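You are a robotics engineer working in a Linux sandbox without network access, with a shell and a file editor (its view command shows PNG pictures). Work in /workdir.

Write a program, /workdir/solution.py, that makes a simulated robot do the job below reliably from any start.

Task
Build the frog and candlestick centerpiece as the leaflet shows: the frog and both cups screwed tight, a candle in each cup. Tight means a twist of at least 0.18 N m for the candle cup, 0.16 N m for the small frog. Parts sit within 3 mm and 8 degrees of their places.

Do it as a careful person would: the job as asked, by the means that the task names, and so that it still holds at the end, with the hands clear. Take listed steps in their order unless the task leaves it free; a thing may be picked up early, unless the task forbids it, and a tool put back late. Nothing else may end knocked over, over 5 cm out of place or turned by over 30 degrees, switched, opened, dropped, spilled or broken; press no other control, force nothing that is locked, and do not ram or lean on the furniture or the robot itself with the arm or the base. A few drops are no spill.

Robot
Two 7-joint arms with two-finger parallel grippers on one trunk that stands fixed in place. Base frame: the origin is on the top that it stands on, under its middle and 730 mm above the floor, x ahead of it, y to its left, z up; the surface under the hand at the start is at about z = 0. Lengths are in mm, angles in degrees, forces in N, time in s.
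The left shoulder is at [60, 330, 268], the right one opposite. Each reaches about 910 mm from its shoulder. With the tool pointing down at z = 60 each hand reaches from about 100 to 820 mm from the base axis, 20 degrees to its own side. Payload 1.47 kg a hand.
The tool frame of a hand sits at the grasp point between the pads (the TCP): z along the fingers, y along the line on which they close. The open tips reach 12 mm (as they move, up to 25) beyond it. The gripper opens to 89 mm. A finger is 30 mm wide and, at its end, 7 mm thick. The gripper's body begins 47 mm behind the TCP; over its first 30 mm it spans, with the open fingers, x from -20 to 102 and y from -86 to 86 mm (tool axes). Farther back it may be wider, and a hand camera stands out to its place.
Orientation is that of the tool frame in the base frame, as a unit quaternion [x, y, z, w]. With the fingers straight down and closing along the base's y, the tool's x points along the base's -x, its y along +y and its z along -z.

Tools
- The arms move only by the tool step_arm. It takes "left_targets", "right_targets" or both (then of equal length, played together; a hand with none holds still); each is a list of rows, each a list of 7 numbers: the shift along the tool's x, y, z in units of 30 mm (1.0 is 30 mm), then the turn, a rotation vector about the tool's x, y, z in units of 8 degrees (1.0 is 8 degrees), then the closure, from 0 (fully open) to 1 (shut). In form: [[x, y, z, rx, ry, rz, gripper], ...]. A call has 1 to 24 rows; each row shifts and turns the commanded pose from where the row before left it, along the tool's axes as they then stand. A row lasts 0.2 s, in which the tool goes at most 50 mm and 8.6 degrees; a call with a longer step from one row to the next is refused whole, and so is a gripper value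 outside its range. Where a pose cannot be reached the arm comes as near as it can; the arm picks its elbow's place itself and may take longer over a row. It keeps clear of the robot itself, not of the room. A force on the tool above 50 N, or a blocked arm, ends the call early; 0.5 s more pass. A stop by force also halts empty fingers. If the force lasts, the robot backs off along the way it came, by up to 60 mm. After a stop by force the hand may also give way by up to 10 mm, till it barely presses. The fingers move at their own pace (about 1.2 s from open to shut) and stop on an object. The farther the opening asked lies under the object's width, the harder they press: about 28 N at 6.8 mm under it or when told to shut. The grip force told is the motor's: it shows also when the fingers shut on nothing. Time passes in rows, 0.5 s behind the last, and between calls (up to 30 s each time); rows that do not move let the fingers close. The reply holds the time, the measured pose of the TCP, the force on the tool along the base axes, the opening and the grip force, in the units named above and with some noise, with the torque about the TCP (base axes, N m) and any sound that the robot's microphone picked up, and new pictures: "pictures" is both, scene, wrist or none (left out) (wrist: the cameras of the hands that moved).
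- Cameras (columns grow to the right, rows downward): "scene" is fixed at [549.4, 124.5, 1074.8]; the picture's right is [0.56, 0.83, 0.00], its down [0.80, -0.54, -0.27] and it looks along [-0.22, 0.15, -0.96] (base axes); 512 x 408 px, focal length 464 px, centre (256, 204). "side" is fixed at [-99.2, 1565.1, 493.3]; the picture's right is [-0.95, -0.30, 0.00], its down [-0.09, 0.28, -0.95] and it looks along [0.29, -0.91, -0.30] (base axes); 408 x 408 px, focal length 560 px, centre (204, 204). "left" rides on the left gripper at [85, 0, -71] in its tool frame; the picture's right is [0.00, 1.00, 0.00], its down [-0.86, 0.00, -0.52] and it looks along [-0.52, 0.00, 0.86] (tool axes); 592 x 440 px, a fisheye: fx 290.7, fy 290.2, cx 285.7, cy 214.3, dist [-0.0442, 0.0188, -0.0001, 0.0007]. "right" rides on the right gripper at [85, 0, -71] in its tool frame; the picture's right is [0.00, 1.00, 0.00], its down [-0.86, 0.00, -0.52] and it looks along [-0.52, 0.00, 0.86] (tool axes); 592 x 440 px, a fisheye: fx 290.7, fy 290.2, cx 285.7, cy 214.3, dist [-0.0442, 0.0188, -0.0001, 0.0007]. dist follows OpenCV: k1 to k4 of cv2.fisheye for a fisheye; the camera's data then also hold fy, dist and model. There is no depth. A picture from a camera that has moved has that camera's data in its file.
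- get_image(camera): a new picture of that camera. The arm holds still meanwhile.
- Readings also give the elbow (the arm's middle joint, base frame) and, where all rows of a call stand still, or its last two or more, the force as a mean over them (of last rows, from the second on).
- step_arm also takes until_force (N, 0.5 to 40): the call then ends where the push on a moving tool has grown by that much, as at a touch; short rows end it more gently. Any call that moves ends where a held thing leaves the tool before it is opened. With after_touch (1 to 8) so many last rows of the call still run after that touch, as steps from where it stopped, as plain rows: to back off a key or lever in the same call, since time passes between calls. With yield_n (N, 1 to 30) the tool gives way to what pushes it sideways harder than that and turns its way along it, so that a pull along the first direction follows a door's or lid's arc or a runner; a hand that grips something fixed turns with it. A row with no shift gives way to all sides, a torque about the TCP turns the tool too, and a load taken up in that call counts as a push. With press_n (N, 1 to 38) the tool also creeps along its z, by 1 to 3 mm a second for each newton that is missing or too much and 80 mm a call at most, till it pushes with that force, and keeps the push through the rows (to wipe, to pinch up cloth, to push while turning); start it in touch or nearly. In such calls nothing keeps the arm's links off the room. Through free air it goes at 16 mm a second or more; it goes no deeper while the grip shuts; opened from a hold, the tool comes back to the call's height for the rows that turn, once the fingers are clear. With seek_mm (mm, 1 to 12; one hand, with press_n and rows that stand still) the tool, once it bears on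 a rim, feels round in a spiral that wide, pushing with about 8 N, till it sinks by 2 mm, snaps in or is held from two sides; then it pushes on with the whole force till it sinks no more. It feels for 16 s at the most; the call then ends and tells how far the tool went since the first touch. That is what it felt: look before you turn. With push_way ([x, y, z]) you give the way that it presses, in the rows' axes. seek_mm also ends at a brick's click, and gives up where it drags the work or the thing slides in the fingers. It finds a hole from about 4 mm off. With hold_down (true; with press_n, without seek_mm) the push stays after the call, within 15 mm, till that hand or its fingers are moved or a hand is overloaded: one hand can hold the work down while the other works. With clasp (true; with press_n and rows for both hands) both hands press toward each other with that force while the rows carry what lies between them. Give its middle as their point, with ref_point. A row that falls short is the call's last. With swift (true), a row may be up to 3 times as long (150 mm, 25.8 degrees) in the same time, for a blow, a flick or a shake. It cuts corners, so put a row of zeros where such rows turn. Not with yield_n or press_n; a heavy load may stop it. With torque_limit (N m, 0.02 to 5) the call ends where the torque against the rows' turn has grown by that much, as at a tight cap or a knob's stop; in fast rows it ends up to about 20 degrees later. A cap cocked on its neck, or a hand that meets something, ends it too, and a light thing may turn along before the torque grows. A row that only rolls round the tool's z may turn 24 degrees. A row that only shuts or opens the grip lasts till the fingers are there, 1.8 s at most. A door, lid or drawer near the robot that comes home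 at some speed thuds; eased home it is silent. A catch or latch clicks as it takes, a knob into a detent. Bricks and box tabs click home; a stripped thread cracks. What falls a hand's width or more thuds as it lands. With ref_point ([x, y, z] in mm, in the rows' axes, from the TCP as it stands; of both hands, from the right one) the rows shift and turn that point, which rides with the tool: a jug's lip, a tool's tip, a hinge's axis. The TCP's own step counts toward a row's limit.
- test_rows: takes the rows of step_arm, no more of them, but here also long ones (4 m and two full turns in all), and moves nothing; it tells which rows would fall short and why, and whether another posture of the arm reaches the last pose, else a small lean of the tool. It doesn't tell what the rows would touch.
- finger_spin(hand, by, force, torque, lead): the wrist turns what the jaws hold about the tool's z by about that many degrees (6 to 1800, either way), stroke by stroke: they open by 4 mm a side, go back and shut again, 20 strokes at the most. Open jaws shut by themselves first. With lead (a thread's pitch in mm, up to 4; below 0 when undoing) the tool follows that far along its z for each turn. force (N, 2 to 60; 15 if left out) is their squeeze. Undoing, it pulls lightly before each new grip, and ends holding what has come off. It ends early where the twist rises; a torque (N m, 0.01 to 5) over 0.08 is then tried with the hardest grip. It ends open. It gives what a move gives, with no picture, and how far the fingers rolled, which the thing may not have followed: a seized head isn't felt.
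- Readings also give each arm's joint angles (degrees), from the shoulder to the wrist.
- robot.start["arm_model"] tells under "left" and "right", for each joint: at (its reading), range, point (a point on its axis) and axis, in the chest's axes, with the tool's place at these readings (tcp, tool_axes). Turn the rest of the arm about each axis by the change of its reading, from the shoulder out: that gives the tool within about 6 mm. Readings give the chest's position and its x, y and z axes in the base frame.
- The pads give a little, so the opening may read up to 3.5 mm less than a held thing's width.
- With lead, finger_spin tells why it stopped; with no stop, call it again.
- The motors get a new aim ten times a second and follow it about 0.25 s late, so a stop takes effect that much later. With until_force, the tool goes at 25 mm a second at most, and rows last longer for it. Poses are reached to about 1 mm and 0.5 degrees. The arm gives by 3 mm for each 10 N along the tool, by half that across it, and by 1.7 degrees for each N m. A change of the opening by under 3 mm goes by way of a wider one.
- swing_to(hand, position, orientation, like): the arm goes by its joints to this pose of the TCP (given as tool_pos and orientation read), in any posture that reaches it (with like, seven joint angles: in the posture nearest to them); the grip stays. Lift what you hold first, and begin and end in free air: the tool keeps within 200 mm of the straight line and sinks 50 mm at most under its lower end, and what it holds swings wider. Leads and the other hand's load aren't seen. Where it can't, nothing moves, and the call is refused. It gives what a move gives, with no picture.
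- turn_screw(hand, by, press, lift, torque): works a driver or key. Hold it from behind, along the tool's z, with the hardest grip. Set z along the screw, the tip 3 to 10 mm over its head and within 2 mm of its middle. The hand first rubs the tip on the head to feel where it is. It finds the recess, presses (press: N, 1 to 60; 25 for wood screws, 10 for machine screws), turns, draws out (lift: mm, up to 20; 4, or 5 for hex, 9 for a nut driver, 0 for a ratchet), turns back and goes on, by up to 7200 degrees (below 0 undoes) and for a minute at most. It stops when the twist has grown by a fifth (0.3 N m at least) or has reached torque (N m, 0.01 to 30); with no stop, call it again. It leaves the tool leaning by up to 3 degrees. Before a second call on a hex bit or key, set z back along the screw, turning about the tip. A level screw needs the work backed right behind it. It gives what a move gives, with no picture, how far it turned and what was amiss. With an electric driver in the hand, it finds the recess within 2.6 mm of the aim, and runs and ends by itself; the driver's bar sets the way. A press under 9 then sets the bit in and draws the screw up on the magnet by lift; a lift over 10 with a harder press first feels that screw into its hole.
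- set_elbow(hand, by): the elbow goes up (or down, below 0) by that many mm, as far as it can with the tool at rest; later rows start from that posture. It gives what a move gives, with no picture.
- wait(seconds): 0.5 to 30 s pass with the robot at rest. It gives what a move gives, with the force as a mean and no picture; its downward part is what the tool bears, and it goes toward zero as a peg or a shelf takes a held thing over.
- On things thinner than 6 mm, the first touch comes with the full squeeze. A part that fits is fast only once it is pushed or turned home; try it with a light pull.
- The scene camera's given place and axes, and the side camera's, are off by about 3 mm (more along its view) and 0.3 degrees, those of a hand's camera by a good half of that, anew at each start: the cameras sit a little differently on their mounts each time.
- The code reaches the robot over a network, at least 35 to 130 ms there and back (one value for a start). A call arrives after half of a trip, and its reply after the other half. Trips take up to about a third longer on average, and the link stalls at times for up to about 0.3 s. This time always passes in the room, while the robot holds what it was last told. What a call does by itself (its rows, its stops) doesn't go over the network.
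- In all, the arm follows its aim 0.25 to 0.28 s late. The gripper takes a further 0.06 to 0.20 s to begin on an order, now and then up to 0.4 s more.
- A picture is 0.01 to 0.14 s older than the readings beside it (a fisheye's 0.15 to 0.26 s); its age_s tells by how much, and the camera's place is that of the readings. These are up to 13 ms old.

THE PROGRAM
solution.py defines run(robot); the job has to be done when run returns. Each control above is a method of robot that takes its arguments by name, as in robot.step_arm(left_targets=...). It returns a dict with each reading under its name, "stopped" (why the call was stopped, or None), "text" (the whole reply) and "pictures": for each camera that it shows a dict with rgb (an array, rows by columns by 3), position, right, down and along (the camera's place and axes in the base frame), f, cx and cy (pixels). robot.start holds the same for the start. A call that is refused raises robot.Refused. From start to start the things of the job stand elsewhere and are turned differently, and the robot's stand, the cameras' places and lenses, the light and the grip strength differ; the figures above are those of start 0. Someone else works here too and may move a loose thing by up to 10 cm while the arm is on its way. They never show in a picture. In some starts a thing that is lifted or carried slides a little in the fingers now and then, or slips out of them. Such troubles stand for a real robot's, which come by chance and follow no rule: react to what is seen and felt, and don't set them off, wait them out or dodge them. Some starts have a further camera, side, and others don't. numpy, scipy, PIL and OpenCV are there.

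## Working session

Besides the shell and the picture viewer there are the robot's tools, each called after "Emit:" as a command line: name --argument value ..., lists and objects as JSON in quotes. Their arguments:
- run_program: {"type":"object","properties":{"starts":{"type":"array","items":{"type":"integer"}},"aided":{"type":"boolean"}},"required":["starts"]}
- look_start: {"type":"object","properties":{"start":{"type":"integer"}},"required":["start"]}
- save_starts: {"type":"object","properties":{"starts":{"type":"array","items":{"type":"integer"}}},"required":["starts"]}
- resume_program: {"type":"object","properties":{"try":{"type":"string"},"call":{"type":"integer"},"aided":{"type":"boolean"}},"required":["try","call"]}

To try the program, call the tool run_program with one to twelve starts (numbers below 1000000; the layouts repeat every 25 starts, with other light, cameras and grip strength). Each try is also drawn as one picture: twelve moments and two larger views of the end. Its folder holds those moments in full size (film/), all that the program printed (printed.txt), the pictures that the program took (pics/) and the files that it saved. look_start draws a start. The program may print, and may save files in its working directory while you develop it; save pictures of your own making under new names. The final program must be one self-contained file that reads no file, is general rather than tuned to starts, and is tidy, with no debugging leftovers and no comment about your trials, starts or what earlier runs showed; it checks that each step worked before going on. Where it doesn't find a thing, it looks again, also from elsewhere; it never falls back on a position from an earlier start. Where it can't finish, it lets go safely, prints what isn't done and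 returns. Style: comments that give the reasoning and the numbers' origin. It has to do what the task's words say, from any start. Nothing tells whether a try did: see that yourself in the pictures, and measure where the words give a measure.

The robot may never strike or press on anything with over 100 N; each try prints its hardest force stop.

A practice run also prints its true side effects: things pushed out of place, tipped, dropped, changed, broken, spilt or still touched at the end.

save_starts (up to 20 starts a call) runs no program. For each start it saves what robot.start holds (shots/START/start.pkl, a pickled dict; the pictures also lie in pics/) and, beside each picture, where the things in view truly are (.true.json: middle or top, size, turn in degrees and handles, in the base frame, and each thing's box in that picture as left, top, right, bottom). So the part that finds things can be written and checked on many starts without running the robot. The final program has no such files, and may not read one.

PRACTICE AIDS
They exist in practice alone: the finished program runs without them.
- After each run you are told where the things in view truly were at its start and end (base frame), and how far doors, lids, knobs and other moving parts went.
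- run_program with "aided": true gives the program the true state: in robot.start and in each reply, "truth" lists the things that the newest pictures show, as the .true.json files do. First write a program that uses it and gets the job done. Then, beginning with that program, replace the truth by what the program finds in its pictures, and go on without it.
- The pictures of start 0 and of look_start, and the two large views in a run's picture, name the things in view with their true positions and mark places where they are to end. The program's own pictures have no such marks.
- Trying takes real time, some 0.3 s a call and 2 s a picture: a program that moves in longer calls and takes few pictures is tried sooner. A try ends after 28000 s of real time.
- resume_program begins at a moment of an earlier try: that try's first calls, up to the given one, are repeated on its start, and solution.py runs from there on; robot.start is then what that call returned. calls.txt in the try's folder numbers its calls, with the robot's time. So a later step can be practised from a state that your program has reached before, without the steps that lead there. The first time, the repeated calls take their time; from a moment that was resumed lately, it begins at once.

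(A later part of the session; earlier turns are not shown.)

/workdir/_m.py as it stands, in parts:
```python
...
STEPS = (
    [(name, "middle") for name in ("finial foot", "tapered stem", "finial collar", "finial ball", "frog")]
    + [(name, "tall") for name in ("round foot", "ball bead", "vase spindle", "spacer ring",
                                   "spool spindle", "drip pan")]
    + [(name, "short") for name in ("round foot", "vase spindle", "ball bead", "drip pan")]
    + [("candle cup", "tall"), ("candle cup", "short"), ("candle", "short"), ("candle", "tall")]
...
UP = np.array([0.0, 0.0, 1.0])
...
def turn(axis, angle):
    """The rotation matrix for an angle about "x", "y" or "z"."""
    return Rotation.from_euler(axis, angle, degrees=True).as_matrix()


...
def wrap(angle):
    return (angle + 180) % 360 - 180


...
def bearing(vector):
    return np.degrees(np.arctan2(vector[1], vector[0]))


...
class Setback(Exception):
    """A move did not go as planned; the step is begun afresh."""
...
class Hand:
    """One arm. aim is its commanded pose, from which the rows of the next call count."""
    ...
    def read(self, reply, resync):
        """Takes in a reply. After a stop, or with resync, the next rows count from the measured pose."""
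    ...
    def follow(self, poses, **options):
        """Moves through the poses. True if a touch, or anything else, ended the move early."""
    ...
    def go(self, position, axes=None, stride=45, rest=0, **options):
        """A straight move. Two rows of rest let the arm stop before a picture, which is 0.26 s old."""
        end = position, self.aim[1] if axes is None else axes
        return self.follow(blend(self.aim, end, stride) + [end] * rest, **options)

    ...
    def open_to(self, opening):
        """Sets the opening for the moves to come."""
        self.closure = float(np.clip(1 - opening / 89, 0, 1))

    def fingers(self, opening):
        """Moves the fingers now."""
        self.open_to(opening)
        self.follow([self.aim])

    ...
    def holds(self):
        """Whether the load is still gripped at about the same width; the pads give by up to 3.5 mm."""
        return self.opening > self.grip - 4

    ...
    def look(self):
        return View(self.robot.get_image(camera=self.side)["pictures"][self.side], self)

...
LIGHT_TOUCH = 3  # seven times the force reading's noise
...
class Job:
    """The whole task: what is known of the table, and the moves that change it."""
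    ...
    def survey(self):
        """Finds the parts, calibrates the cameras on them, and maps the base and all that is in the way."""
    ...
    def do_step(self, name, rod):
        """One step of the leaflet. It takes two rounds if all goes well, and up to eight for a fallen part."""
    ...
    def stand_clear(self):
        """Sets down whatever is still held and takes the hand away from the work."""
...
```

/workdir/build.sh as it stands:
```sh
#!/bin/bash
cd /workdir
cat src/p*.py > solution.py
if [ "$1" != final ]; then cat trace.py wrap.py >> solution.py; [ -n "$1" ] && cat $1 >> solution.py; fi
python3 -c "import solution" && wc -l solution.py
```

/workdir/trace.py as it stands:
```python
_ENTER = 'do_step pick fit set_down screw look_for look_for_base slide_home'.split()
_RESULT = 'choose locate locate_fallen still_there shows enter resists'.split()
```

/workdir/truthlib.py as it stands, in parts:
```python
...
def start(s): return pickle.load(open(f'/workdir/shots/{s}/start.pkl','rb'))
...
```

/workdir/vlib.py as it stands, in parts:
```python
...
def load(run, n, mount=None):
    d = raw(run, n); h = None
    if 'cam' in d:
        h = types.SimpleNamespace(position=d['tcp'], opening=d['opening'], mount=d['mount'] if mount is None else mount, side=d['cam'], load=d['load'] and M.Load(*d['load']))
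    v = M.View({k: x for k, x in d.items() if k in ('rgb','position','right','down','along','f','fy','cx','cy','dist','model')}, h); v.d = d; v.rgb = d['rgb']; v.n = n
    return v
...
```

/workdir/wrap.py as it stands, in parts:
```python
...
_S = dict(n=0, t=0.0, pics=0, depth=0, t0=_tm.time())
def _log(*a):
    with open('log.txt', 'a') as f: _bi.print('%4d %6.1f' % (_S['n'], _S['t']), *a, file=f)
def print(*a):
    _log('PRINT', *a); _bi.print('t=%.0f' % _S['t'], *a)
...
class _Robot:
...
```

```bash
cd /workdir && cat exp_torque.py | head -80; cat t_tq.py | head -40; cat exp_base.py
```

```text
_sc0 = Job.screw
def _sc1(s, hand):
    r = _sc0(s, hand)
    if r and not s.table.base.stacks['tall'][-1:] == ['candle cup']:
        hand.fingers(0); _log('  yaw %.2f' % bearing(hand.axes[:, 0]))
        for k in range(8):
            hand.follow([(hand.aim[0], hand.aim[1] @ turn('z', 0.5 * j)) for j in (1, 2, 2, 2)])
            _log('  yaw %.2f' % bearing(hand.axes[:, 0]))
            if abs(_S['tq']) > 0.33: break
    return r
Job.screw = _sc1
import re,glob,sys
for f in sorted(glob.glob('runs/021_start*/log.txt'))+sorted(glob.glob('runs/020_start*/log.txt')):
    L=open(f).read().split('\n')
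    for i,l in enumerate(L):
        if '>> screw' in l:
            out=[];rolled=[];z=[];T=None;y0=None;Fs=[]
            for m in L[i+1:i+40]:
                if '= sits' in m or '>>' in m or 'PRINT' in m: break
                if ' fing ' in m:
                    rolled.append(re.search(r'rolled: ([-\d.]+)',m).group(1)+'/'+re.search(r'strokes: (\d+)',m).group(1)+('!' if 'torque asked' in m else '?' if 'stopped' in m else ''))
                if ' step ' in m:
                    T=float(re.search(r' T(-?[\d.]+)',m).group(1)); g=re.search(r'op ([\d.]+) ([\d.]+)',m).groups()
                    if float(g[1])>5: grip=g
                if 'yaw' in m and ' step' not in m:
                    y=float(m.split()[-1])
                    if y0 is None: y0=y
                    else: out.append('%.1f:%.2f'%((y0-y+180)%360-180,T))
            print(f.split('/')[1][4:],l.split('screw')[1].split('[')[1][:6],rolled,grip,' '.join(out))
def _exp(robot):
    job = Job(robot); job.survey()
    seed = int(abs(robot.start['right_tool_pos'][0] * 10) + abs(robot.start['left_tool_pos'][1] * 10)); rng = np.random.default_rng(seed)
    pick = job.pick
    def pick_then_corrupt(name, rod):
        pick(name, rod)
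        if _S.pop('corrupt', None):
            b = job.table.base; step = rng.uniform(25, 95) * heading(rng.uniform(0, 360)); yaw = rng.uniform(-12, 12)
            job.table.base = Base(b.middle + step, b.yaw + yaw, b.stacks); _log('CORRUPT', step, yaw, 'was', _fmt(b))
    job.pick = pick_then_corrupt
    try:
        for i, (name, rod) in enumerate(STEPS[:-1]):
            if i in (0, 3, 7, 13, 16): _S['corrupt'] = True
            if i in (2, 12): _log('UNTWIST'); job.untwist(job.busy); _log('STATE', job.busy.joints, job.busy.elbow)
            job.do_step(name, rod)
        pick(*STEPS[-1]); _log('GIVING UP')
    except (GiveUp, Setback) as e: print('Stopped', e)
    job.stand_clear()
def run(robot):
    try: _exp(_Robot(robot))
    except Exception: _log(_tb.format_exc()); raise
```

```bash
cd /workdir && cat > exp_weak.py <<'EOF'
def _yaw(hand): return bearing(hand.axes[:, 0])
def _turn(hand, step, count, rest=0, **o):
    s = hand.aim; y0 = _yaw(hand)
    poses = [(s[0], s[1] @ turn('z', step * row)) for row in range(1, count + 1)]
    r = hand.follow(poses + [poses[-1]] * rest, **o)
    _log('     turned %.2f of %.1f' % (wrap(y0 - _yaw(hand)), step * count))
    return r
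def _exp(robot):
    hand = Hand(robot, 'left')
    _log(robot.start['text'])
    op = hand.opening
    _turn(hand, -8, 24); 
    for k in range(3):
        hand.fingers(0)
        for j in range(8):
            _turn(hand, 5, 4, rest=0)
            if abs(_S['tq']) > 0.08: break
        else:
            hand.fingers(op); _turn(hand, -8, 20); continue
        break
    _log('TORQUE UP')
    for j in range(3): _turn(hand, 0, 3)
    for j in range(6): _turn(hand, 1, 3)
    for j in range(3): _turn(hand, 0, 3)
    for j in range(4): _turn(hand, 4, 2)
    for j in range(3): _turn(hand, 0, 3)
    hand.fingers(op)
    hand.look()
def run(robot):
    try: _exp(_Robot(robot))
    except Exception: _log(_tb.format_exc()); raise
EOF
./build.sh exp_weak.py
```

```text
1832 solution.py
```

Emit:
resume_program --try "030_start46" --call 660 --aided true

```text
start 46: the program ran to its end; ended at 1131 s after 55 calls; force stops 4, the hardest at 106 N; side effects: none; picture: runs/036_start46/film.png
truly, at the start (base frame, mm): three-rod base middle [350.0, 65.0, 90.0], turned -90.0 degrees; round foot middle [318.0, 434.0, 9.0], turned 167.0 degrees; ball bead middle [153.0, -256.0, 15.0], turned 16.0 degrees; vase spindle middle [491.0, 382.0, 26.0], turned -114.0 degrees; spacer ring middle [207.0, -95.0, 5.0], turned -146.0 degrees; spool spindle middle [250.0, 245.0, 15.0], turned -110.0 degrees; drip pan middle [108.0, 160.0, 6.0], turned -174.0 degrees; finial foot middle [95.0, -160.0, 9.0], turned 177.0 degrees; tapered stem middle [236.0, 178.0, 11.0], turned 39.0 degrees; finial collar middle [163.0, 324.0, 5.0], turned 105.0 degrees; finial ball middle [381.0, -278.0, 25.0], turned 174.0 degrees; round foot middle [471.0, -212.0, 9.0], turned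 110.0 degrees; vase spindle middle [259.0, -25.0, 26.0], turned -117.0 degrees; ball bead middle [447.0, 94.0, 15.0], turned 132.0 degrees; drip pan middle [192.0, 103.0, 6.0], turned 28.0 degrees; short candle middle [305.0, -205.0, 44.0], turned -28.0 degrees
truly, at the end (base frame, mm): three-rod base middle [347.0, 34.0, 90.0], turned -90.0 degrees; round foot middle [318.0, 434.0, 9.0], turned 167.0 degrees; ball bead middle [347.0, -38.0, 37.0], turned 24.0 degrees; vase spindle middle [491.0, 382.0, 26.0], turned -114.0 degrees; spacer ring middle [207.0, -95.0, 5.0], turned -146.0 degrees; spool spindle middle [250.0, 245.0, 15.0], turned -110.0 degrees; drip pan middle [108.0, 160.0, 6.0], turned -174.0 degrees; finial foot middle [346.0, 34.0, 31.0], turned 155.0 degrees; tapered stem middle [346.0, 34.0, 50.0], turned 20.0 degrees; finial collar middle [346.0, 34.0, 66.0], turned 51.0 degrees; finial ball middle [381.0, -278.0, 25.0], turned 174.0 degrees; round foot middle [471.0, -212.0, 9.0], turned 110.0 degrees; vase spindle middle [259.0, -25.0, 26.0], turned -117.0 degrees; ball bead middle [447.0, 94.0, 15.0], turned 132.0 degrees; drip pan middle [192.0, 103.0, 6.0], turned 28.0 degrees; short candle middle [305.0, -205.0, 44.0], turned -28.0 degrees
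```

```bash
cd /workdir; ls runs/036_start46 | head -20; cat runs/036_start46/printed.txt | head; cut -c1-260 runs/036_start46/log.txt | head -60; wc -l runs/036_start46/calls.txt; head -5 runs/036_start46/calls.txt; ls runs | tail -20
```

```text
calls.txt
film
film.png
log.txt
pics
printed.txt
solution.py
v_001.pkl
   0    0.0 time_s: 1048.4
left_tool_pos: [189.1, 179.1, 557.1]
left_orientation: [0.777, 0.629, -0.014, -0.029]
left_ft_force: [-0.4, 0.9, -0.8]
left_mean force: [-0.11, -0.09, -0.09]
left_torque: [0.03, -0.06, 0.05]
left_opening: 0.3
left_finger_force: 14.7
left_joint angles: [151.1, -50.3, -25.0, 80.5, -26.3, 142.7, -169.3]
left_elbow: [240.3, 405.7, 490.3]
right_tool_pos: [59.3, -710.6, 328.6]
right_orientation: [1.0, 0.0, 0.003, -0.004]
right_ft_force: [-1.3, 0.3, 0.3]
right_mean force: [-0.1, 0.04, -0.25]
right_torque: [-0.01, -0.04, 0.04]
right_opening: 89.0
right_finger_force: 0.1
right_joint angles: [-35.0, -28.1, -43.4, 118.5, -18.6, 83.4, -72.5]
right_elbow: [-45.7, -302.4, 543.6]
chest position: [-0.2, 0.1, 268.1]
chest axes: [[1.0, 0.0, 0.0], [0.0, 1.0, 0.0], [0.0, 0.0, 1.0]]
stops so far: 5, the hardest at 106 N
fingers rolled: 0.0
strokes: 0
stopped: the jaws are shut, and hold nothing
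   1 1053.8     l step n=24 [189.4 179.2 557.6] F [-0.6  0.4  0.1] T-0.01 op 0.3 14.3 q [-12 -28] ['stops so far: 5, the hardest at 106 N']
   1 1053.8      turned 167.84 of -192.0
   2 1054.8     l step n=1 [189.3 179.1 557.5] F [-0.7  0.  -0.4] T0.01 op 0.3 14.4 q [-12 -28] ['stops so far: 5, the hardest at 106 N']
   3 1056.2     l step n=4 [189.6 179.7 557. ] F [-0.4 -0.1  0.6] T-0.01 op 0.3 14.2 q [-16 -44] ['stops so far: 5, the hardest at 106 N']
   3 1056.2      turned 20.00 of 20.0
   4 1057.7     l step n=4 [189.2 179.  557.5] F [0. 0. 0.] T-0.01 op 0.3 14.1 q [-18 -60] ['stops so far: 5, the hardest at 106 N']
   4 1057.7      turned 19.71 of 20.0
   5 1059.1     l step n=4 [189.  178.9 557.6] F [ 0.1  0.1 -0.4] T0.01 op 0.3 14.3 q [-20 -76] ['stops so far: 5, the hardest at 106 N']
   5 1059.1      turned 20.39 of 20.0
   6 1060.5     l step n=4 [189.3 178.5 557.2] F [-0.3 -0.3 -0.6] T-0.01 op 0.3 14.5 q [-22 -92] ['stops so far: 5, the hardest at 106 N']
   6 1060.5      turned 19.70 of 20.0
   7 1062.0     l step n=4 [189.7 179.1 557.4] F [ 0.3 -0.3  0.1] T0.05 op 0.3 13.4 q [ -24 -106] ['stops so far: 5, the hardest at 106 N']
   7 1062.0      turned 19.99 of 20.0
   8 1063.4     l step n=4 [188.6 179.3 557.1] F [-0.5  0.6 -0.7] T0.01 op 0.3 14.2 q [ -25 -122] ['stops so far: 5, the hardest at 106 N']
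   8 1063.4      turned 20.22 of 20.0
   9 1065.0     l step n=4 [189.3 178.8 557.3] F [ 0.  -0.4  0.1] T-0.04 op 0.3 14.6 q [ -26 -135] ['stops so far: 5, the hardest at 106 N']
   9 1065.0      turned 19.79 of 20.0
  10 1066.5     l step n=4 [189.1 179.2 557.3] F [-0.1  0.1  0.2] T0.03 op 0.3 13.6 q [ -26 -150] ['stops so far: 5, the hardest at 106 N']
  10 1066.5      turned 20.34 of 20.0
  11 1067.3     l step n=1 [189.1 179.  557.3] F [ 0.2 -0.3  0.3] T0.00 op 0.3 14.3 q [ -26 -149] ['stops so far: 5, the hardest at 106 N']
  12 1072.0     l step n=20 [189.3 179.2 557.6] F [-0.7 -0.3  0.4] T0.01 op 0.3 14.2 q [-12 -28] ['stops so far: 5, the hardest at 106 N']
  12 1072.0      turned -160.15 of -160.0
  13 1072.8     l step n=1 [189.6 179.3 557.6] F [ 0.   0.8 -0.1] T0.01 op 0.3 14.1 q [-12 -28] ['stops so far: 5, the hardest at 106 N']
  14 1074.2     l step n=4 [189.5 179.1 557.4] F [0.3 0.6 0.8] T0.03 op 0.3 14.1 q [-15 -44] ['stops so far: 5, the hardest at 106 N']
  14 1074.2      turned 19.86 of 20.0
  15 1075.7     l step n=4 [189.1 179.1 557.4] F [ 0.1 -0.7  0.3] T0.01 op 0.3 14.4 q [-18 -60] ['stops so far: 5, the hardest at 106 N']
  15 1075.7      turned 20.13 of 20.0
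  16 1077.1     l step n=4 [188.9 179.3 557.3] F [-0.1 -1.2  0.5] T0.03 op 0.3 13.9 q [-20 -76] ['stops so far: 5, the hardest at 106 N']
  16 1077.1      turned 19.87 of 20.0
  17 1078.5     l step n=4 [188.8 178.8 557.7] F [ 0.8 -1.2  0.9] T0.03 op 0.3 14.4 q [-22 -92] ['stops so far: 5, the hardest at 106 N']
  17 1078.5      turned 19.96 of 20.0
  18 1080.0     l step n=4 [189.  178.9 557.5] F [ 0.2 -1.  -0.9] T-0.04 op 0.3 14.0 q [ -24 -107] ['stops so far: 5, the hardest at 106 N']
  18 1080.0      turned 20.10 of 20.0
  19 1081.4     l step n=4 [189.7 179.3 557.6] F [0.3 0.1 0.5] T-0.02 op 0.3 14.2 q [ -25 -122] ['stops so far: 5, the hardest at 106 N']
  19 1081.4      turned 19.85 of 20.0
715 runs/036_start46/calls.txt
1 1.4 s step_arm
2 2.4 s step_arm
3 7.9 s step_arm
4 8.6 s step_arm
5 14.1 s step_arm
026_start4
027_start4
028_start12
028_start13
028_start14
028_start15
029_start4
030_start37
030_start38
030_start39
030_start40
030_start41
030_start42
030_start43
030_start44
030_start45
030_start46
030_start47
030_start48
036_start46
```

View /workdir/runs/036_start46/film.png

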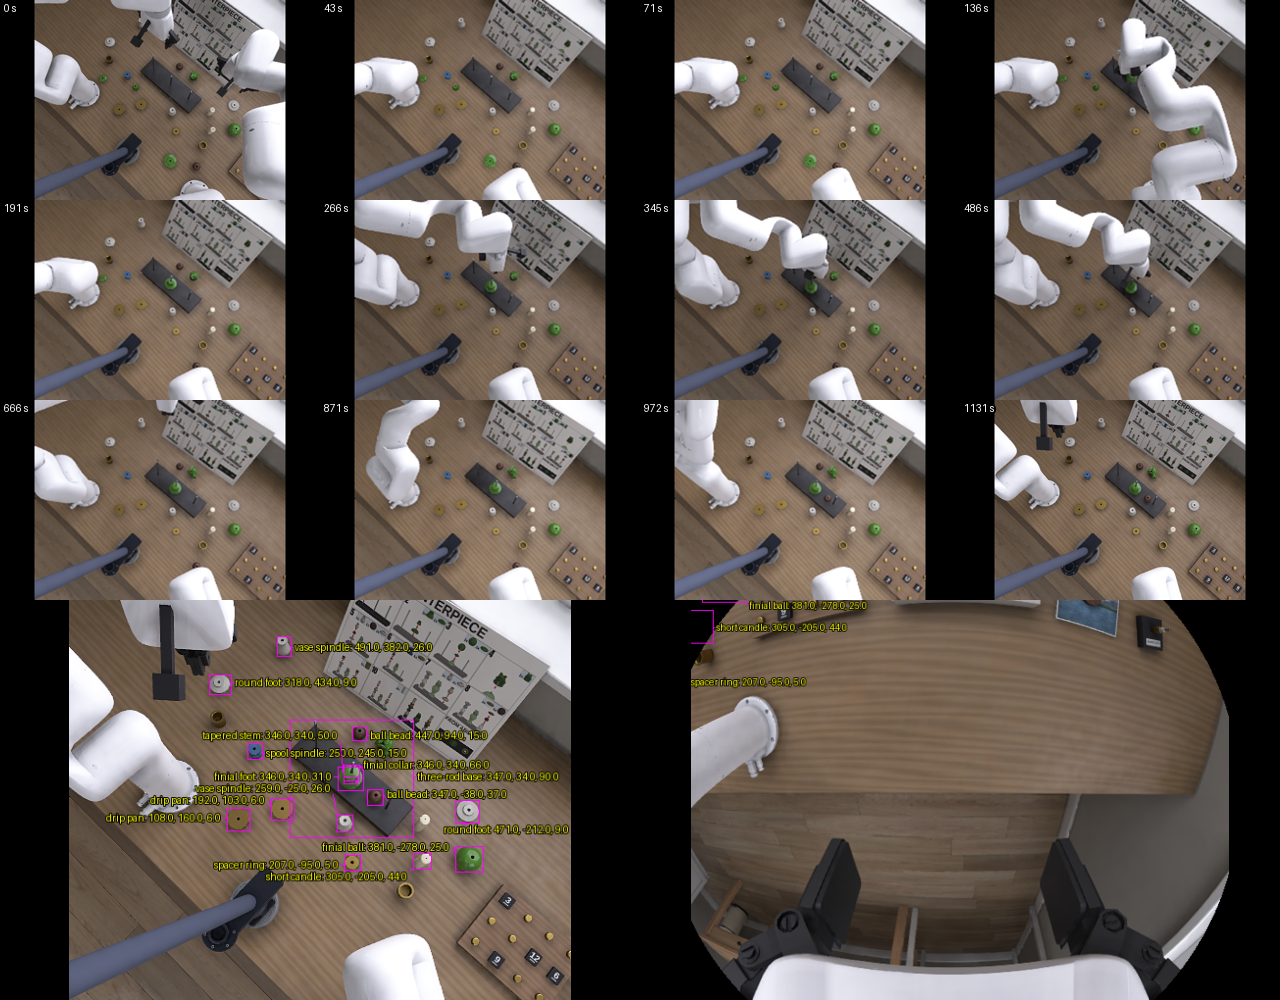

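```bash
cd /workdir && python3 - <<'EOF'
import re,glob,numpy as np
G={}
for f in sorted(glob.glob('runs/0[12][0-9]_start*/log.txt')+glob.glob('runs/030_start*/log.txt')):
    s=int(f.split('start')[1].split('/')[0])
    v=[float(m.group(2)) for m in re.finditer(r'op ([\d.]+) ([\d.]+)',open(f).read()) if float(m.group(1))>15 and float(m.group(2))>10]
    if v: G.setdefault(s,[]).append(round(float(np.percentile(v,75)),1))
print({s:G[s][-1] for s in sorted(G)})
EOF
python3 t_tq.py | cut -c1-230 | head -50
```

```text
{0: 28.1, 1: 28.1, 2: 25.8, 3: 28.0, 4: 27.8, 5: 25.1, 6: 27.9, 7: 27.8, 8: 28.2, 9: 24.0, 10: 27.8, 11: 28.1, 12: 28.0, 13: 28.0, 14: 22.0, 15: 28.0, 16: 27.8, 17: 27.9, 18: 27.8, 19: 28.0, 20: 27.7, 21: 28.0, 22: 28.0, 23: 28.0, 24: 28.1, 25: 27.0, 26: 28.0, 27: 28.0, 28: 28.0, 29: 28.0, 30: 28.0, 31: 28.0, 32: 28.0, 33: 28.0, 34: 28.0, 35: 27.9, 36: 28.0, 37: 28.0, 38: 28.0, 39: 28.0, 40: 28.0, 41: 28.0, 42: 27.0, 43: 28.1, 44: 28.0, 45: 28.0, 46: 20.0, 47: 28.0, 48: 28.0}
start10 frog  ['553.0/8', '651.0/6!'] ('40.7', '27.5') 0.5:0.41
start10 candle ['940.0/6', '311.0/4!'] ('31.2', '28.1') 0.5:0.25 1.3:0.33 2.6:0.18 3.2:0.28 4.2:0.36
start10 candle ['980.0/6', '260.0/4!'] ('31.5', '27.7') 
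start11 frog  ['990.0/7', '258.0/4!'] ('40.6', '28.2') 0.7:0.16 2.1:0.11 2.9:0.12 3.7:0.21 4.9:0.21 5.6:0.11 6.8:0.20 7.6:0.19
start11 candle ['980.0/6', '260.0/4!'] ('31.3', '27.9') 0.6:0.23 1.6:0.20 2.5:0.18 3.6:0.24 4.5:0.20 5.5:0.21 6.4:0.24 7.4:0.22
start11 candle ['990.0/7', '233.0/4!'] ('30.9', '27.9') 
start12 frog  ['900.0/6', '644.0/6!'] ('40.0', '26.8') 0.2:0.20 1.3:0.20 2.3:0.25 3.4:0.25 4.2:0.23 5.3:0.37
start12 candle ['980.0/6', '258.0/4!'] ('31.2', '27.9') 0.6:0.21 1.3:0.25 2.7:0.21 3.5:0.13 4.5:0.18 5.6:0.19 6.5:0.19 7.4:0.18
start12 candle ['980.0/6', '258.0/4!'] ('31.0', '27.7') 
start13 frog  ['940.0/6', '310.0/4!'] ('40.5', '27.8') 0.8:0.16 1.5:0.17 2.7:0.25 3.4:0.17 4.5:0.20 5.7:0.15 6.5:0.19 7.7:0.25
start13 candle ['990.0/7', '233.0/4!'] ('31.2', '28.0') 0.6:0.36
start13 candle ['930.0/6', '311.0/4!'] ('31.2', '28.0') 
start4 frog  ['990.0/7', '234.0/4!'] ('41.7', '26.5') 0.4:0.32 1.1:0.30 2.4:0.37
start4 candle ['980.0/6', '286.0/4!'] ('30.8', '27.3') 0.7:0.18 1.9:0.18 2.7:0.15 3.6:0.18 5.0:0.17 5.9:0.18 6.7:0.17 7.5:0.17
start4 candle ['990.0/7', '234.0/4!'] ('31.3', '27.7') 
start5 frog  ['930.0/6', '283.0/4!'] ('40.4', '24.1') 0.5:0.27 1.4:0.32 2.3:0.31 3.4:0.32 4.5:0.33 5.3:0.38
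start6 frog  ['980.0/6', '232.0/4!'] ('41.1', '27.3') 0.0:0.24 1.2:0.34
start6 candle ['1000.0/7', '233.0/4!'] ('31.0', '27.7') 0.8:0.20 1.6:0.21 2.5:0.17 3.5:0.19 4.6:0.21 5.7:0.22 6.6:0.22 7.6:0.21
start6 candle ['940.0/6', '298.0/5!'] ('31.2', '27.7') 
start7 frog  ['990.0/7', '233.0/4!'] ('40.3', '26.9') 0.2:0.23 1.2:0.33 2.1:0.23 3.3:0.34
start7 candle ['1000.0/7', '268.0/5!'] ('31.1', '27.3') 0.7:0.21 1.7:0.20 2.8:0.24 3.8:0.27 4.8:0.18 5.6:0.15 6.9:0.12 7.8:0.13
start7 candle ['980.0/6', '259.0/4!'] ('31.2', '28.0') 
start8 frog  ['850.0/5', '658.0/6!'] ('40.5', '27.7') 0.7:0.34
start8 candle ['980.0/6', '258.0/4!'] ('31.0', '27.9') 0.1:0.16 1.2:0.33 2.4:0.23 3.1:0.32 4.3:0.32 5.4:0.21 6.0:0.43
start8 candle ['980.0/6', '258.0/4!'] ('30.8', '28.1') 
start9 frog  ['930.0/6', '310.0/4!'] ('39.9', '23.7') 0.7:0.13 1.7:0.21 2.8:0.25 3.5:0.24 4.8:0.21 5.7:0.25 6.3:0.27 7.7:0.32
start9 candle ['930.0/6', '310.0/5!'] ('31.2', '24.0') 0.6:0.17 1.3:0.25 2.4:0.18 3.4:0.26 4.4:0.28 5.3:0.30 6.2:0.31 7.2:0.31
start9 candle ['980.0/6', '258.0/4!'] ('31.2', '23.6') Traceback (most recent call last):
  File "/workdir/t_tq.py", line 12, in <module>
    T=float(re.search(r' T(-?[\d.]+)',m).group(1)); g=re.search(r'op ([\d.]+) ([\d.]+)',m).groups()
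            ^^^^^^^^^^^^^^^^^^^^^^^^^^^^^^^^^^
AttributeError: 'NoneType' object has no attribute 'group'
```

```bash
cd /workdir && cat > exp_weak.py <<'EOF'
def _yaw(hand): return bearing(hand.axes[:, 0])
def _turn(hand, step, count, rest=0, **o):
    s = hand.aim; y0 = _yaw(hand)
    poses = [(s[0], s[1] @ turn('z', step * row)) for row in range(1, count + 1)]
    rows = hand.rows(poses + [poses[-1]] * rest)
    reply = hand.robot.step_arm(**{hand.side + '_targets': rows}, pictures='none', **o)
    hand.aim = poses[-1]; hand.read(reply, resync='press_n' in o or 'yield_n' in o)
    _log('     turned %.2f of %.1f  T %.2f  lag %.2f %s' % (wrap(y0 - _yaw(hand)), step * count, _S['tq'], wrap(_yaw(hand) - bearing(hand.aim[1][:, 0])), 'STOP' if hand.stopped else ''))
    return hand.stopped
def _rewind(hand, op):
    hand.fingers(op)
    back = 110 - hand.twist if hand.side == 'left' else None
    j7 = hand.joints[6]; _log('  rewind from', j7)
    need = 120 - j7
    if need > 5: _turn(hand, -need / np.ceil(need / 20), int(np.ceil(need / 20)), 2)
def _sc(s, hand):
    start, name = hand.aim, hand.load.name
    hand.follow([(start[0], start[1] @ turn("z", 10 * row)) for row in range(1, 23)], press_n=4, torque_limit=0.15, yield_n=2)
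    if not hand.go(hand.aim[0] + 8 * UP, stride=1, until_force=LIGHT_TOUCH) or not hand.holds():
        raise Setback("the thread has not caught")
    hand.load = None
    reply = s.robot.finger_spin(hand=hand.side, by=900, force=15, lead=0.9); hand.read(reply, True); hand.open_to(hand.opening)
    op = hand.opening
    _log('PHASE A')
    seated = False
    for k in range(5):
        _rewind(hand, op); hand.fingers(0)
        for j in range(12):
            _turn(hand, 3, 5)
            if abs(_S['tq']) > 0.1: seated = True; break
        if seated: break
    _log('PHASE B rest')
    for j in range(4): _turn(hand, 0, 2)
    _log('slow')
    for j in range(8): _turn(hand, 1, 2)
    _log('rest')
    for j in range(5): _turn(hand, 0, 2)
    for speed, count in ((1, 10), (2, 10), (4, 8), (8, 5)):
        for limit in (0.18, 0.22, 0.27):
            _log('SPEED', speed, 'limit', limit)
            _rewind(hand, op); hand.fingers(0); _turn(hand, 0, 2)
            _turn(hand, speed, count, torque_limit=limit)
            for j in range(2): _turn(hand, 0, 2)
    for speed in (2, 5):
        _log('FREE SLIP', speed)
        _rewind(hand, op); hand.fingers(0)
        for j in range(8): _turn(hand, speed, 3)
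    for torque in (0.2, 0.22, 0.24, 0.2, 0.22, 0.24):
        _rewind(hand, op)
        reply = s.robot.finger_spin(hand=hand.side, by=200, force=15, torque=torque, lead=0.1); hand.read(reply, True); hand.open_to(hand.opening)
        _log(reply['text'].split('\n')[-4:])
    hand.fingers(op)
Job.screw = _sc
def _exp(robot):
    job = Job(robot); job.survey()
    try:
        for name, rod in STEPS:
            if rod == 'short' and name != 'candle': job.do_step(name, rod)
    except (GiveUp, Setback) as e: print('Stopped', e)
    job.stand_clear()
def run(robot):
    try: _exp(_Robot(robot))
    except Exception: _log(_tb.format_exc()); raise
EOF
grep -h "fing by\|>> screw" -A2 runs/030_start3[79]/log.txt | cut -c1-200 | head -40
```

```text
 227  364.6 >> screw left[frog [-0.2 -0.3 26.2] 0.0] 
 228  369.9     l step n=23 press_n=4 torque_limit=0.15 yield_n=2 [ 306.4 -177.4  149.9] F [ 3.4 -1.1  3.1] T0.00 op 41.6 27.5 q [  36 -109] 
 229  371.0     l step n=8 until_force=3 [ 306.4 -177.4  149.9] F [ 2.6 -2.1  0.3] T0.01 op 41.6 27.7 q [  36 -109] ["stopped in row 3 (left hand): the force on the tool changed by as much as was aske
 230  434.6     l fing by=1800 force=15 torque=0.24 lead=0.9 [ 304.3 -177.7  148.6] F [0.6 0.7 0.7] T-0.02 op 61.3 0.1 q [  55 -171] ['fingers rolled: 970.0', 'strokes: 6']
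 231  487.6     l fing by=1800 force=15 torque=0.24 lead=0.9 [ 305.6 -178.6  148.6] F [-0.3 -0.2 -0.1] T-0.02 op 61.3 0.0 q [15 58] ['fingers rolled: 285.0', 'strokes: 4', 'stopped: the twist at the w
 232  489.7     l step n=1 [ 305.6 -178.5  148.7] F [ 1.3 -0.7 -0.1] T0.01 op 40.5 26.9 q [15 58] 
 233  490.8     l step n=10 torque_limit=0.192 [ 305.7 -178.6  148.7] F [ 0.1 -1.4 -0.3] T0.02 op 40.5 27.6 q [15 57] ['stopped in row 2 (left hand): the torque grew by the amount asked; the commanded
--
 565  957.6 >> screw right[candle cup [-0.5 -0.  31.3] 0.0] 
 566  962.9     r step n=23 press_n=4 torque_limit=0.15 yield_n=2 [302.9 -73.6 204.9] F [-1.2 -2.4  5.6] T0.06 op 31.2 27.2 q [ 39 104] 
 567  964.4     r step n=8 until_force=3 [302.9 -73.6 204.9] F [ 1.2  0.6 -0.3] T-0.04 op 31.2 27.7 q [ 38 104] ["stopped in row 4 (right hand): the force on the tool changed by as much as was asked; 
 568 1027.9     r fing by=1800 force=15 torque=0.27 lead=0.9 [302.6 -73.6 202.9] F [ 0.9 -0.9  0.1] T0.00 op 45.8 0.1 q [ 51 175] ['fingers rolled: 980.0', 'strokes: 6']
 569 1063.9     r fing by=1800 force=15 torque=0.27 lead=0.9 [303.  -73.4 201.7] F [-1.   0.3  0.7] T0.01 op 45.8 0.0 q [26 50] ['fingers rolled: 259.0', 'strokes: 4', 'stopped: the twist at the wrist
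 570 1065.3     r step n=1 [303.  -73.4 201.7] F [-0.2 -1.2  0.1] T-0.02 op 31.3 28.3 q [26 50] 
 571 1066.3     r step n=10 torque_limit=0.216 [303.2 -73.4 201.7] F [0.9 0.5 0. ] T-0.17 op 31.3 27.3 q [27 50] ['stopped in row 2 (right hand): the torque grew by the amount asked; the commanded pos
--
 600 1111.8 >> screw right[candle cup [ 0.9 -0.  35.5] 0.0] 
 601 1117.1     r step n=23 press_n=4 torque_limit=0.15 yield_n=2 [ 305.1 -282.3  170.9] F [ 2.2 -0.7  2.3] T-0.01 op 31.5 28.0 q [38 92] 
 602 1118.5     r step n=8 until_force=3 [ 304.1 -282.1  170.9] F [-0.6 -0.5  1.5] T0.00 op 31.5 27.8 q [38 92] ["stopped in row 3 (right hand): the force on the tool changed by as much as was asked; 
 603 1181.6     r fing by=1800 force=15 torque=0.27 lead=0.9 [ 304.2 -282.8  167.2] F [0.2 0.3 0.1] T0.01 op 46.9 0.1 q [ 41 160] ['fingers rolled: 970.0', 'strokes: 6']
 604 1217.5     r fing by=1800 force=15 torque=0.27 lead=0.9 [ 303.8 -282.6  166.5] F [-0.1  0.  -0.1] T-0.03 op 46.4 0.1 q [11 40] ['fingers rolled: 260.0', 'strokes: 4', 'stopped: the twist at the w
 605 1219.0     r step n=1 [ 303.8 -282.6  166.5] F [0.4 0.5 0.3] T-0.01 op 31.1 27.9 q [11 40] 
 606 1220.0     r step n=10 torque_limit=0.216 [ 303.7 -282.6  166.5] F [-1.2  0.1  0.5] T-0.17 op 31.1 27.7 q [11 40] ['stopped in row 2 (right hand): the torque grew by the amount asked; the command
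--
 243  376.1 >> screw left[frog [ 0.4 -0.5 25.4] 0.0] 
 244  381.2     l step n=23 press_n=4 torque_limit=0.15 yield_n=2 [362.6  68.9 149.5] F [ 4.4 -0.2  1.5] T-0.01 op 41.6 27.3 q [  18 -123] 
 245  382.2     l step n=8 until_force=3 [362.5  68.9 149.5] F [ 4.4 -0.9 -3.2] T0.01 op 41.6 27.1 q [  18 -123] ["stopped in row 2 (left hand): the force on the tool changed by as much as was asked; 
 246  444.1     l fing by=1800 force=15 torque=0.24 lead=0.9 [359.6  67.9 149. ] F [-0.9 -0.1 -0.5] T0.03 op 61.2 0.1 q [  10 -153] ['fingers rolled: 930.0', 'strokes: 6']
 247  480.4     l fing by=1800 force=15 torque=0.24 lead=0.9 [358.6  68.6 148.7] F [-0.8  0.5 -0.3] T-0.02 op 61.6 0.0 q [ 16 -50] ['fingers rolled: 310.0', 'strokes: 4', 'stopped: the twist at the wr
 248  482.2     l step n=1 [358.7  68.6 148.8] F [ 0.2 -0.2 -0.1] T-0.01 op 42.8 27.4 q [ 16 -50] 
 249  483.1     l step n=10 torque_limit=0.192 [358.7  68.8 148.9] F [ 0.4  1.5 -0.3] T-0.44 op 42.8 26.7 q [ 16 -51] ['stopped in row 2 (left hand): the torque grew by the amount asked; the commanded
--
 589  957.4 >> screw right[candle cup [-0.5 -0.  31. ] 0.0] 
 590  962.6     r step n=23 press_n=4 torque_limit=0.15 yield_n=2 [340.7 170.8 205.1] F [-1.6 -0.1  4. ] T0.05 op 31.3 27.6 q [ -9 118] 
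 591  964.2     r step n=8 until_force=3 [340.7 170.8 205.1] F [ 0.5 -0.4 -0.5] T0.01 op 31.3 28.1 q [ -9 118] ["stopped in row 5 (right hand): the force on the tool changed by as much as was asked; t
 592 1026.2     r fing by=1800 force=15 torque=0.27 lead=0.9 [340.4 170.2 203.2] F [-0.1 -0.2  0. ] T0.03 op 45.7 0.0 q [  0 160] ['fingers rolled: 940.0', 'strokes: 6']
 593 1099.9     r fing by=1800 force=15 torque=0.27 lead=0.9 [344.1 169.7 200.1] F [-0.1  0.2 -0.5] T0.03 op 45.7 0.1 q [   4 -102] ['fingers rolled: 424.0', 'strokes: 8', 'stopped: the twist at the w
 594 1101.2     r step n=1 [344.1 169.9 200.2] F [1.  0.3 0.7] T-0.07 op 31.0 27.5 q [   4 -102] 
 595 1102.2     r step n=10 torque_limit=0.216 [344.1 169.8 200.2] F [-1.   0.7  0.2] T-0.15 op 31.0 28.1 q [   4 -101] ['stopped in row 2 (right hand): the torque grew by the amount asked; the comman
--
```

```bash
cd /workdir && python3 - <<'EOF'
s=open('exp_weak.py').read()
s=s.replace("""    back = 110 - hand.twist if hand.side == 'left' else None
    j7 = hand.joints[6]; _log('  rewind from', j7)
    need = 120 - j7
    if need > 5:""","""    need = 110 - hand.twist
    if need > 90:""")
open('exp_weak.py','w').write(s)
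EOF
./build.sh exp_weak.py
```

```text
1862 solution.py
```

Emit:
run_program --starts '[46,14,10]' --aided true

```text
start 46: the program ran to its end; ended at 660 s after 358 calls; force stops 0; side effects: none; picture: runs/037_start46/film.png
truly, at the start (base frame, mm): three-rod base middle [350.0, 65.0, 90.0], turned -90.0 degrees; round foot middle [318.0, 434.0, 9.0], turned 167.0 degrees; ball bead middle [153.0, -256.0, 15.0], turned 16.0 degrees; vase spindle middle [491.0, 382.0, 26.0], turned -114.0 degrees; spacer ring middle [207.0, -95.0, 5.0], turned -146.0 degrees; spool spindle middle [250.0, 245.0, 15.0], turned -110.0 degrees; drip pan middle [108.0, 160.0, 6.0], turned -174.0 degrees; finial foot middle [95.0, -160.0, 9.0], turned 177.0 degrees; tapered stem middle [236.0, 178.0, 11.0], turned 39.0 degrees; finial collar middle [163.0, 324.0, 5.0], turned 105.0 degrees; finial ball middle [381.0, -278.0, 25.0], turned 174.0 degrees; round foot middle [471.0, -212.0, 9.0], turned 110.0 degrees; vase spindle middle [259.0, -25.0, 26.0], turned -117.0 degrees; ball bead middle [447.0, 94.0, 15.0], turned 132.0 degrees; drip pan middle [192.0, 103.0, 6.0], turned 28.0 degrees; short candle middle [305.0, -205.0, 44.0], turned -28.0 degrees
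truly, at the end (base frame, mm): three-rod base middle [316.0, 46.0, 90.0], turned -102.0 degrees; round foot middle [318.0, 434.0, 9.0], turned 167.0 degrees; ball bead middle [153.0, -256.0, 15.0], turned 16.0 degrees; vase spindle middle [491.0, 382.0, 26.0], turned -114.0 degrees; spacer ring middle [207.0, -95.0, 5.0], turned -146.0 degrees; spool spindle middle [250.0, 245.0, 15.0], turned -110.0 degrees; drip pan middle [108.0, 160.0, 6.0], turned -174.0 degrees; finial foot middle [95.0, -160.0, 9.0], turned 177.0 degrees; tapered stem middle [236.0, 178.0, 11.0], turned 39.0 degrees; finial collar middle [163.0, 324.0, 5.0], turned 105.0 degrees; finial ball middle [381.0, -278.0, 25.0], turned 174.0 degrees; round foot middle [294.0, -56.0, 31.0], turned 130.0 degrees; vase spindle middle [294.0, -57.0, 66.0], turned -118.0 degrees; ball bead middle [294.0, -57.0, 106.0], turned 115.0 degrees; drip pan middle [294.0, -56.0, 126.0], turned -15.0 degrees; short candle middle [305.0, -205.0, 44.0], turned -28.0 degrees

start 14: the program ran to its end; ended at 687 s after 364 calls; force stops 0; side effects: none; picture: runs/037_start14/film.png
truly, at the start (base frame, mm): three-rod base middle [361.0, 68.0, 90.0], turned -80.0 degrees; round foot middle [517.0, 393.0, 9.0], turned -154.0 degrees; ball bead middle [452.0, -133.0, 15.0], turned 67.0 degrees; vase spindle middle [222.0, 347.0, 26.0], turned 104.0 degrees; spacer ring middle [186.0, 275.0, 5.0], turned 64.0 degrees; spool spindle middle [406.0, 266.0, 15.0], turned 172.0 degrees; drip pan middle [180.0, -148.0, 6.0], turned -56.0 degrees; finial foot middle [186.0, -34.0, 9.0], turned 2.0 degrees; tapered stem middle [177.0, 185.0, 11.0], turned 73.0 degrees; finial collar middle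 [428.0, 342.0, 5.0], turned -47.0 degrees; finial ball middle [541.0, -367.0, 25.0], turned 105.0 degrees; round foot middle [81.0, -207.0, 9.0], turned -22.0 degrees; vase spindle middle [543.0, -208.0, 26.0], turned -132.0 degrees; ball bead middle [329.0, -155.0, 15.0], turned -15.0 degrees; drip pan middle [232.0, -249.0, 6.0], turned 42.0 degrees; short candle middle [372.0, -207.0, 44.0], turned -14.0 degrees
truly, at the end (base frame, mm): three-rod base middle [356.0, 64.0, 90.0], turned -83.0 degrees; round foot middle [369.0, -41.0, 31.0], turned 148.0 degrees; ball bead middle [370.0, -40.0, 106.0], turned 79.0 degrees; vase spindle middle [222.0, 347.0, 26.0], turned 104.0 degrees; spacer ring middle [186.0, 275.0, 5.0], turned 64.0 degrees; spool spindle middle [406.0, 266.0, 15.0], turned 172.0 degrees; drip pan middle [370.0, -41.0, 126.0], turned -75.0 degrees; finial foot middle [186.0, -34.0, 9.0], turned 2.0 degrees; tapered stem middle [177.0, 185.0, 11.0], turned 73.0 degrees; finial collar middle [428.0, 342.0, 5.0], turned -47.0 degrees; finial ball middle [541.0, -367.0, 25.0], turned 105.0 degrees; round foot middle [81.0, -207.0, 9.0], turned -22.0 degrees; vase spindle middle [370.0, -41.0, 66.0], turned -106.0 degrees; ball bead middle [329.0, -155.0, 15.0], turned -15.0 degrees; drip pan middle [232.0, -249.0, 6.0], turned 42.0 degrees; short candle middle [372.0, -207.0, 44.0], turned -14.0 degrees
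t=142 round foot: the base does not show as it should

start 10: the program ran to its end; ended at 605 s after 373 calls; force stops 0; side effects: none; picture: runs/037_start10/film.png
truly, at the start (base frame, mm): three-rod base middle [339.0, -132.0, 90.0], turned -92.0 degrees; round foot middle [154.0, 160.0, 9.0], turned 64.0 degrees; ball bead middle [518.0, -561.0, 15.0], turned -119.0 degrees; vase spindle middle [237.0, -10.0, 26.0], turned -120.0 degrees; spacer ring middle [197.0, -169.0, 5.0], turned 29.0 degrees; spool spindle middle [425.0, -172.0, 15.0], turned -91.0 degrees; drip pan middle [228.0, -417.0, 6.0], turned -70.0 degrees; finial foot middle [187.0, -273.0, 9.0], turned 72.0 degrees; tapered stem middle [251.0, -86.0, 11.0], turned 81.0 degrees; finial collar middle [430.0, 170.0, 5.0], turned -62.0 degrees; finial ball middle [412.0, -448.0, 25.0], turned 82.0 degrees; round foot middle [84.0, -454.0, 9.0], turned -121.0 degrees; vase spindle middle [447.0, -265.0, 26.0], turned 39.0 degrees; ball bead middle [322.0, 192.0, 15.0], turned -44.0 degrees; drip pan middle [269.0, 110.0, 6.0], turned -5.0 degrees; short candle middle [297.0, -327.0, 44.0], turned -93.0 degrees
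truly, at the end (base frame, mm): three-rod base middle [322.0, -89.0, 90.0], turned -102.0 degrees; round foot middle [302.0, -192.0, 31.0], turned 90.0 degrees; ball bead middle [518.0, -561.0, 15.0], turned -119.0 degrees; vase spindle middle [301.0, -192.0, 66.0], turned -173.0 degrees; spacer ring middle [197.0, -169.0, 5.0], turned 29.0 degrees; spool spindle middle [425.0, -172.0, 15.0], turned -91.0 degrees; drip pan middle [228.0, -417.0, 6.0], turned -70.0 degrees; finial foot middle [187.0, -273.0, 9.0], turned 72.0 degrees; tapered stem middle [251.0, -86.0, 11.0], turned 81.0 degrees; finial collar middle [430.0, 170.0, 5.0], turned -62.0 degrees; finial ball middle [412.0, -448.0, 25.0], turned 82.0 degrees; round foot middle [84.0, -454.0, 9.0], turned -121.0 degrees; vase spindle middle [447.0, -265.0, 26.0], turned 39.0 degrees; ball bead middle [301.0, -192.0, 106.0], turned -100.0 degrees; drip pan middle [300.0, -191.0, 126.0], turned -31.0 degrees; short candle middle [297.0, -327.0, 44.0], turned -93.0 degrees
t=229 drip pan: the drip pan is not where it was
```

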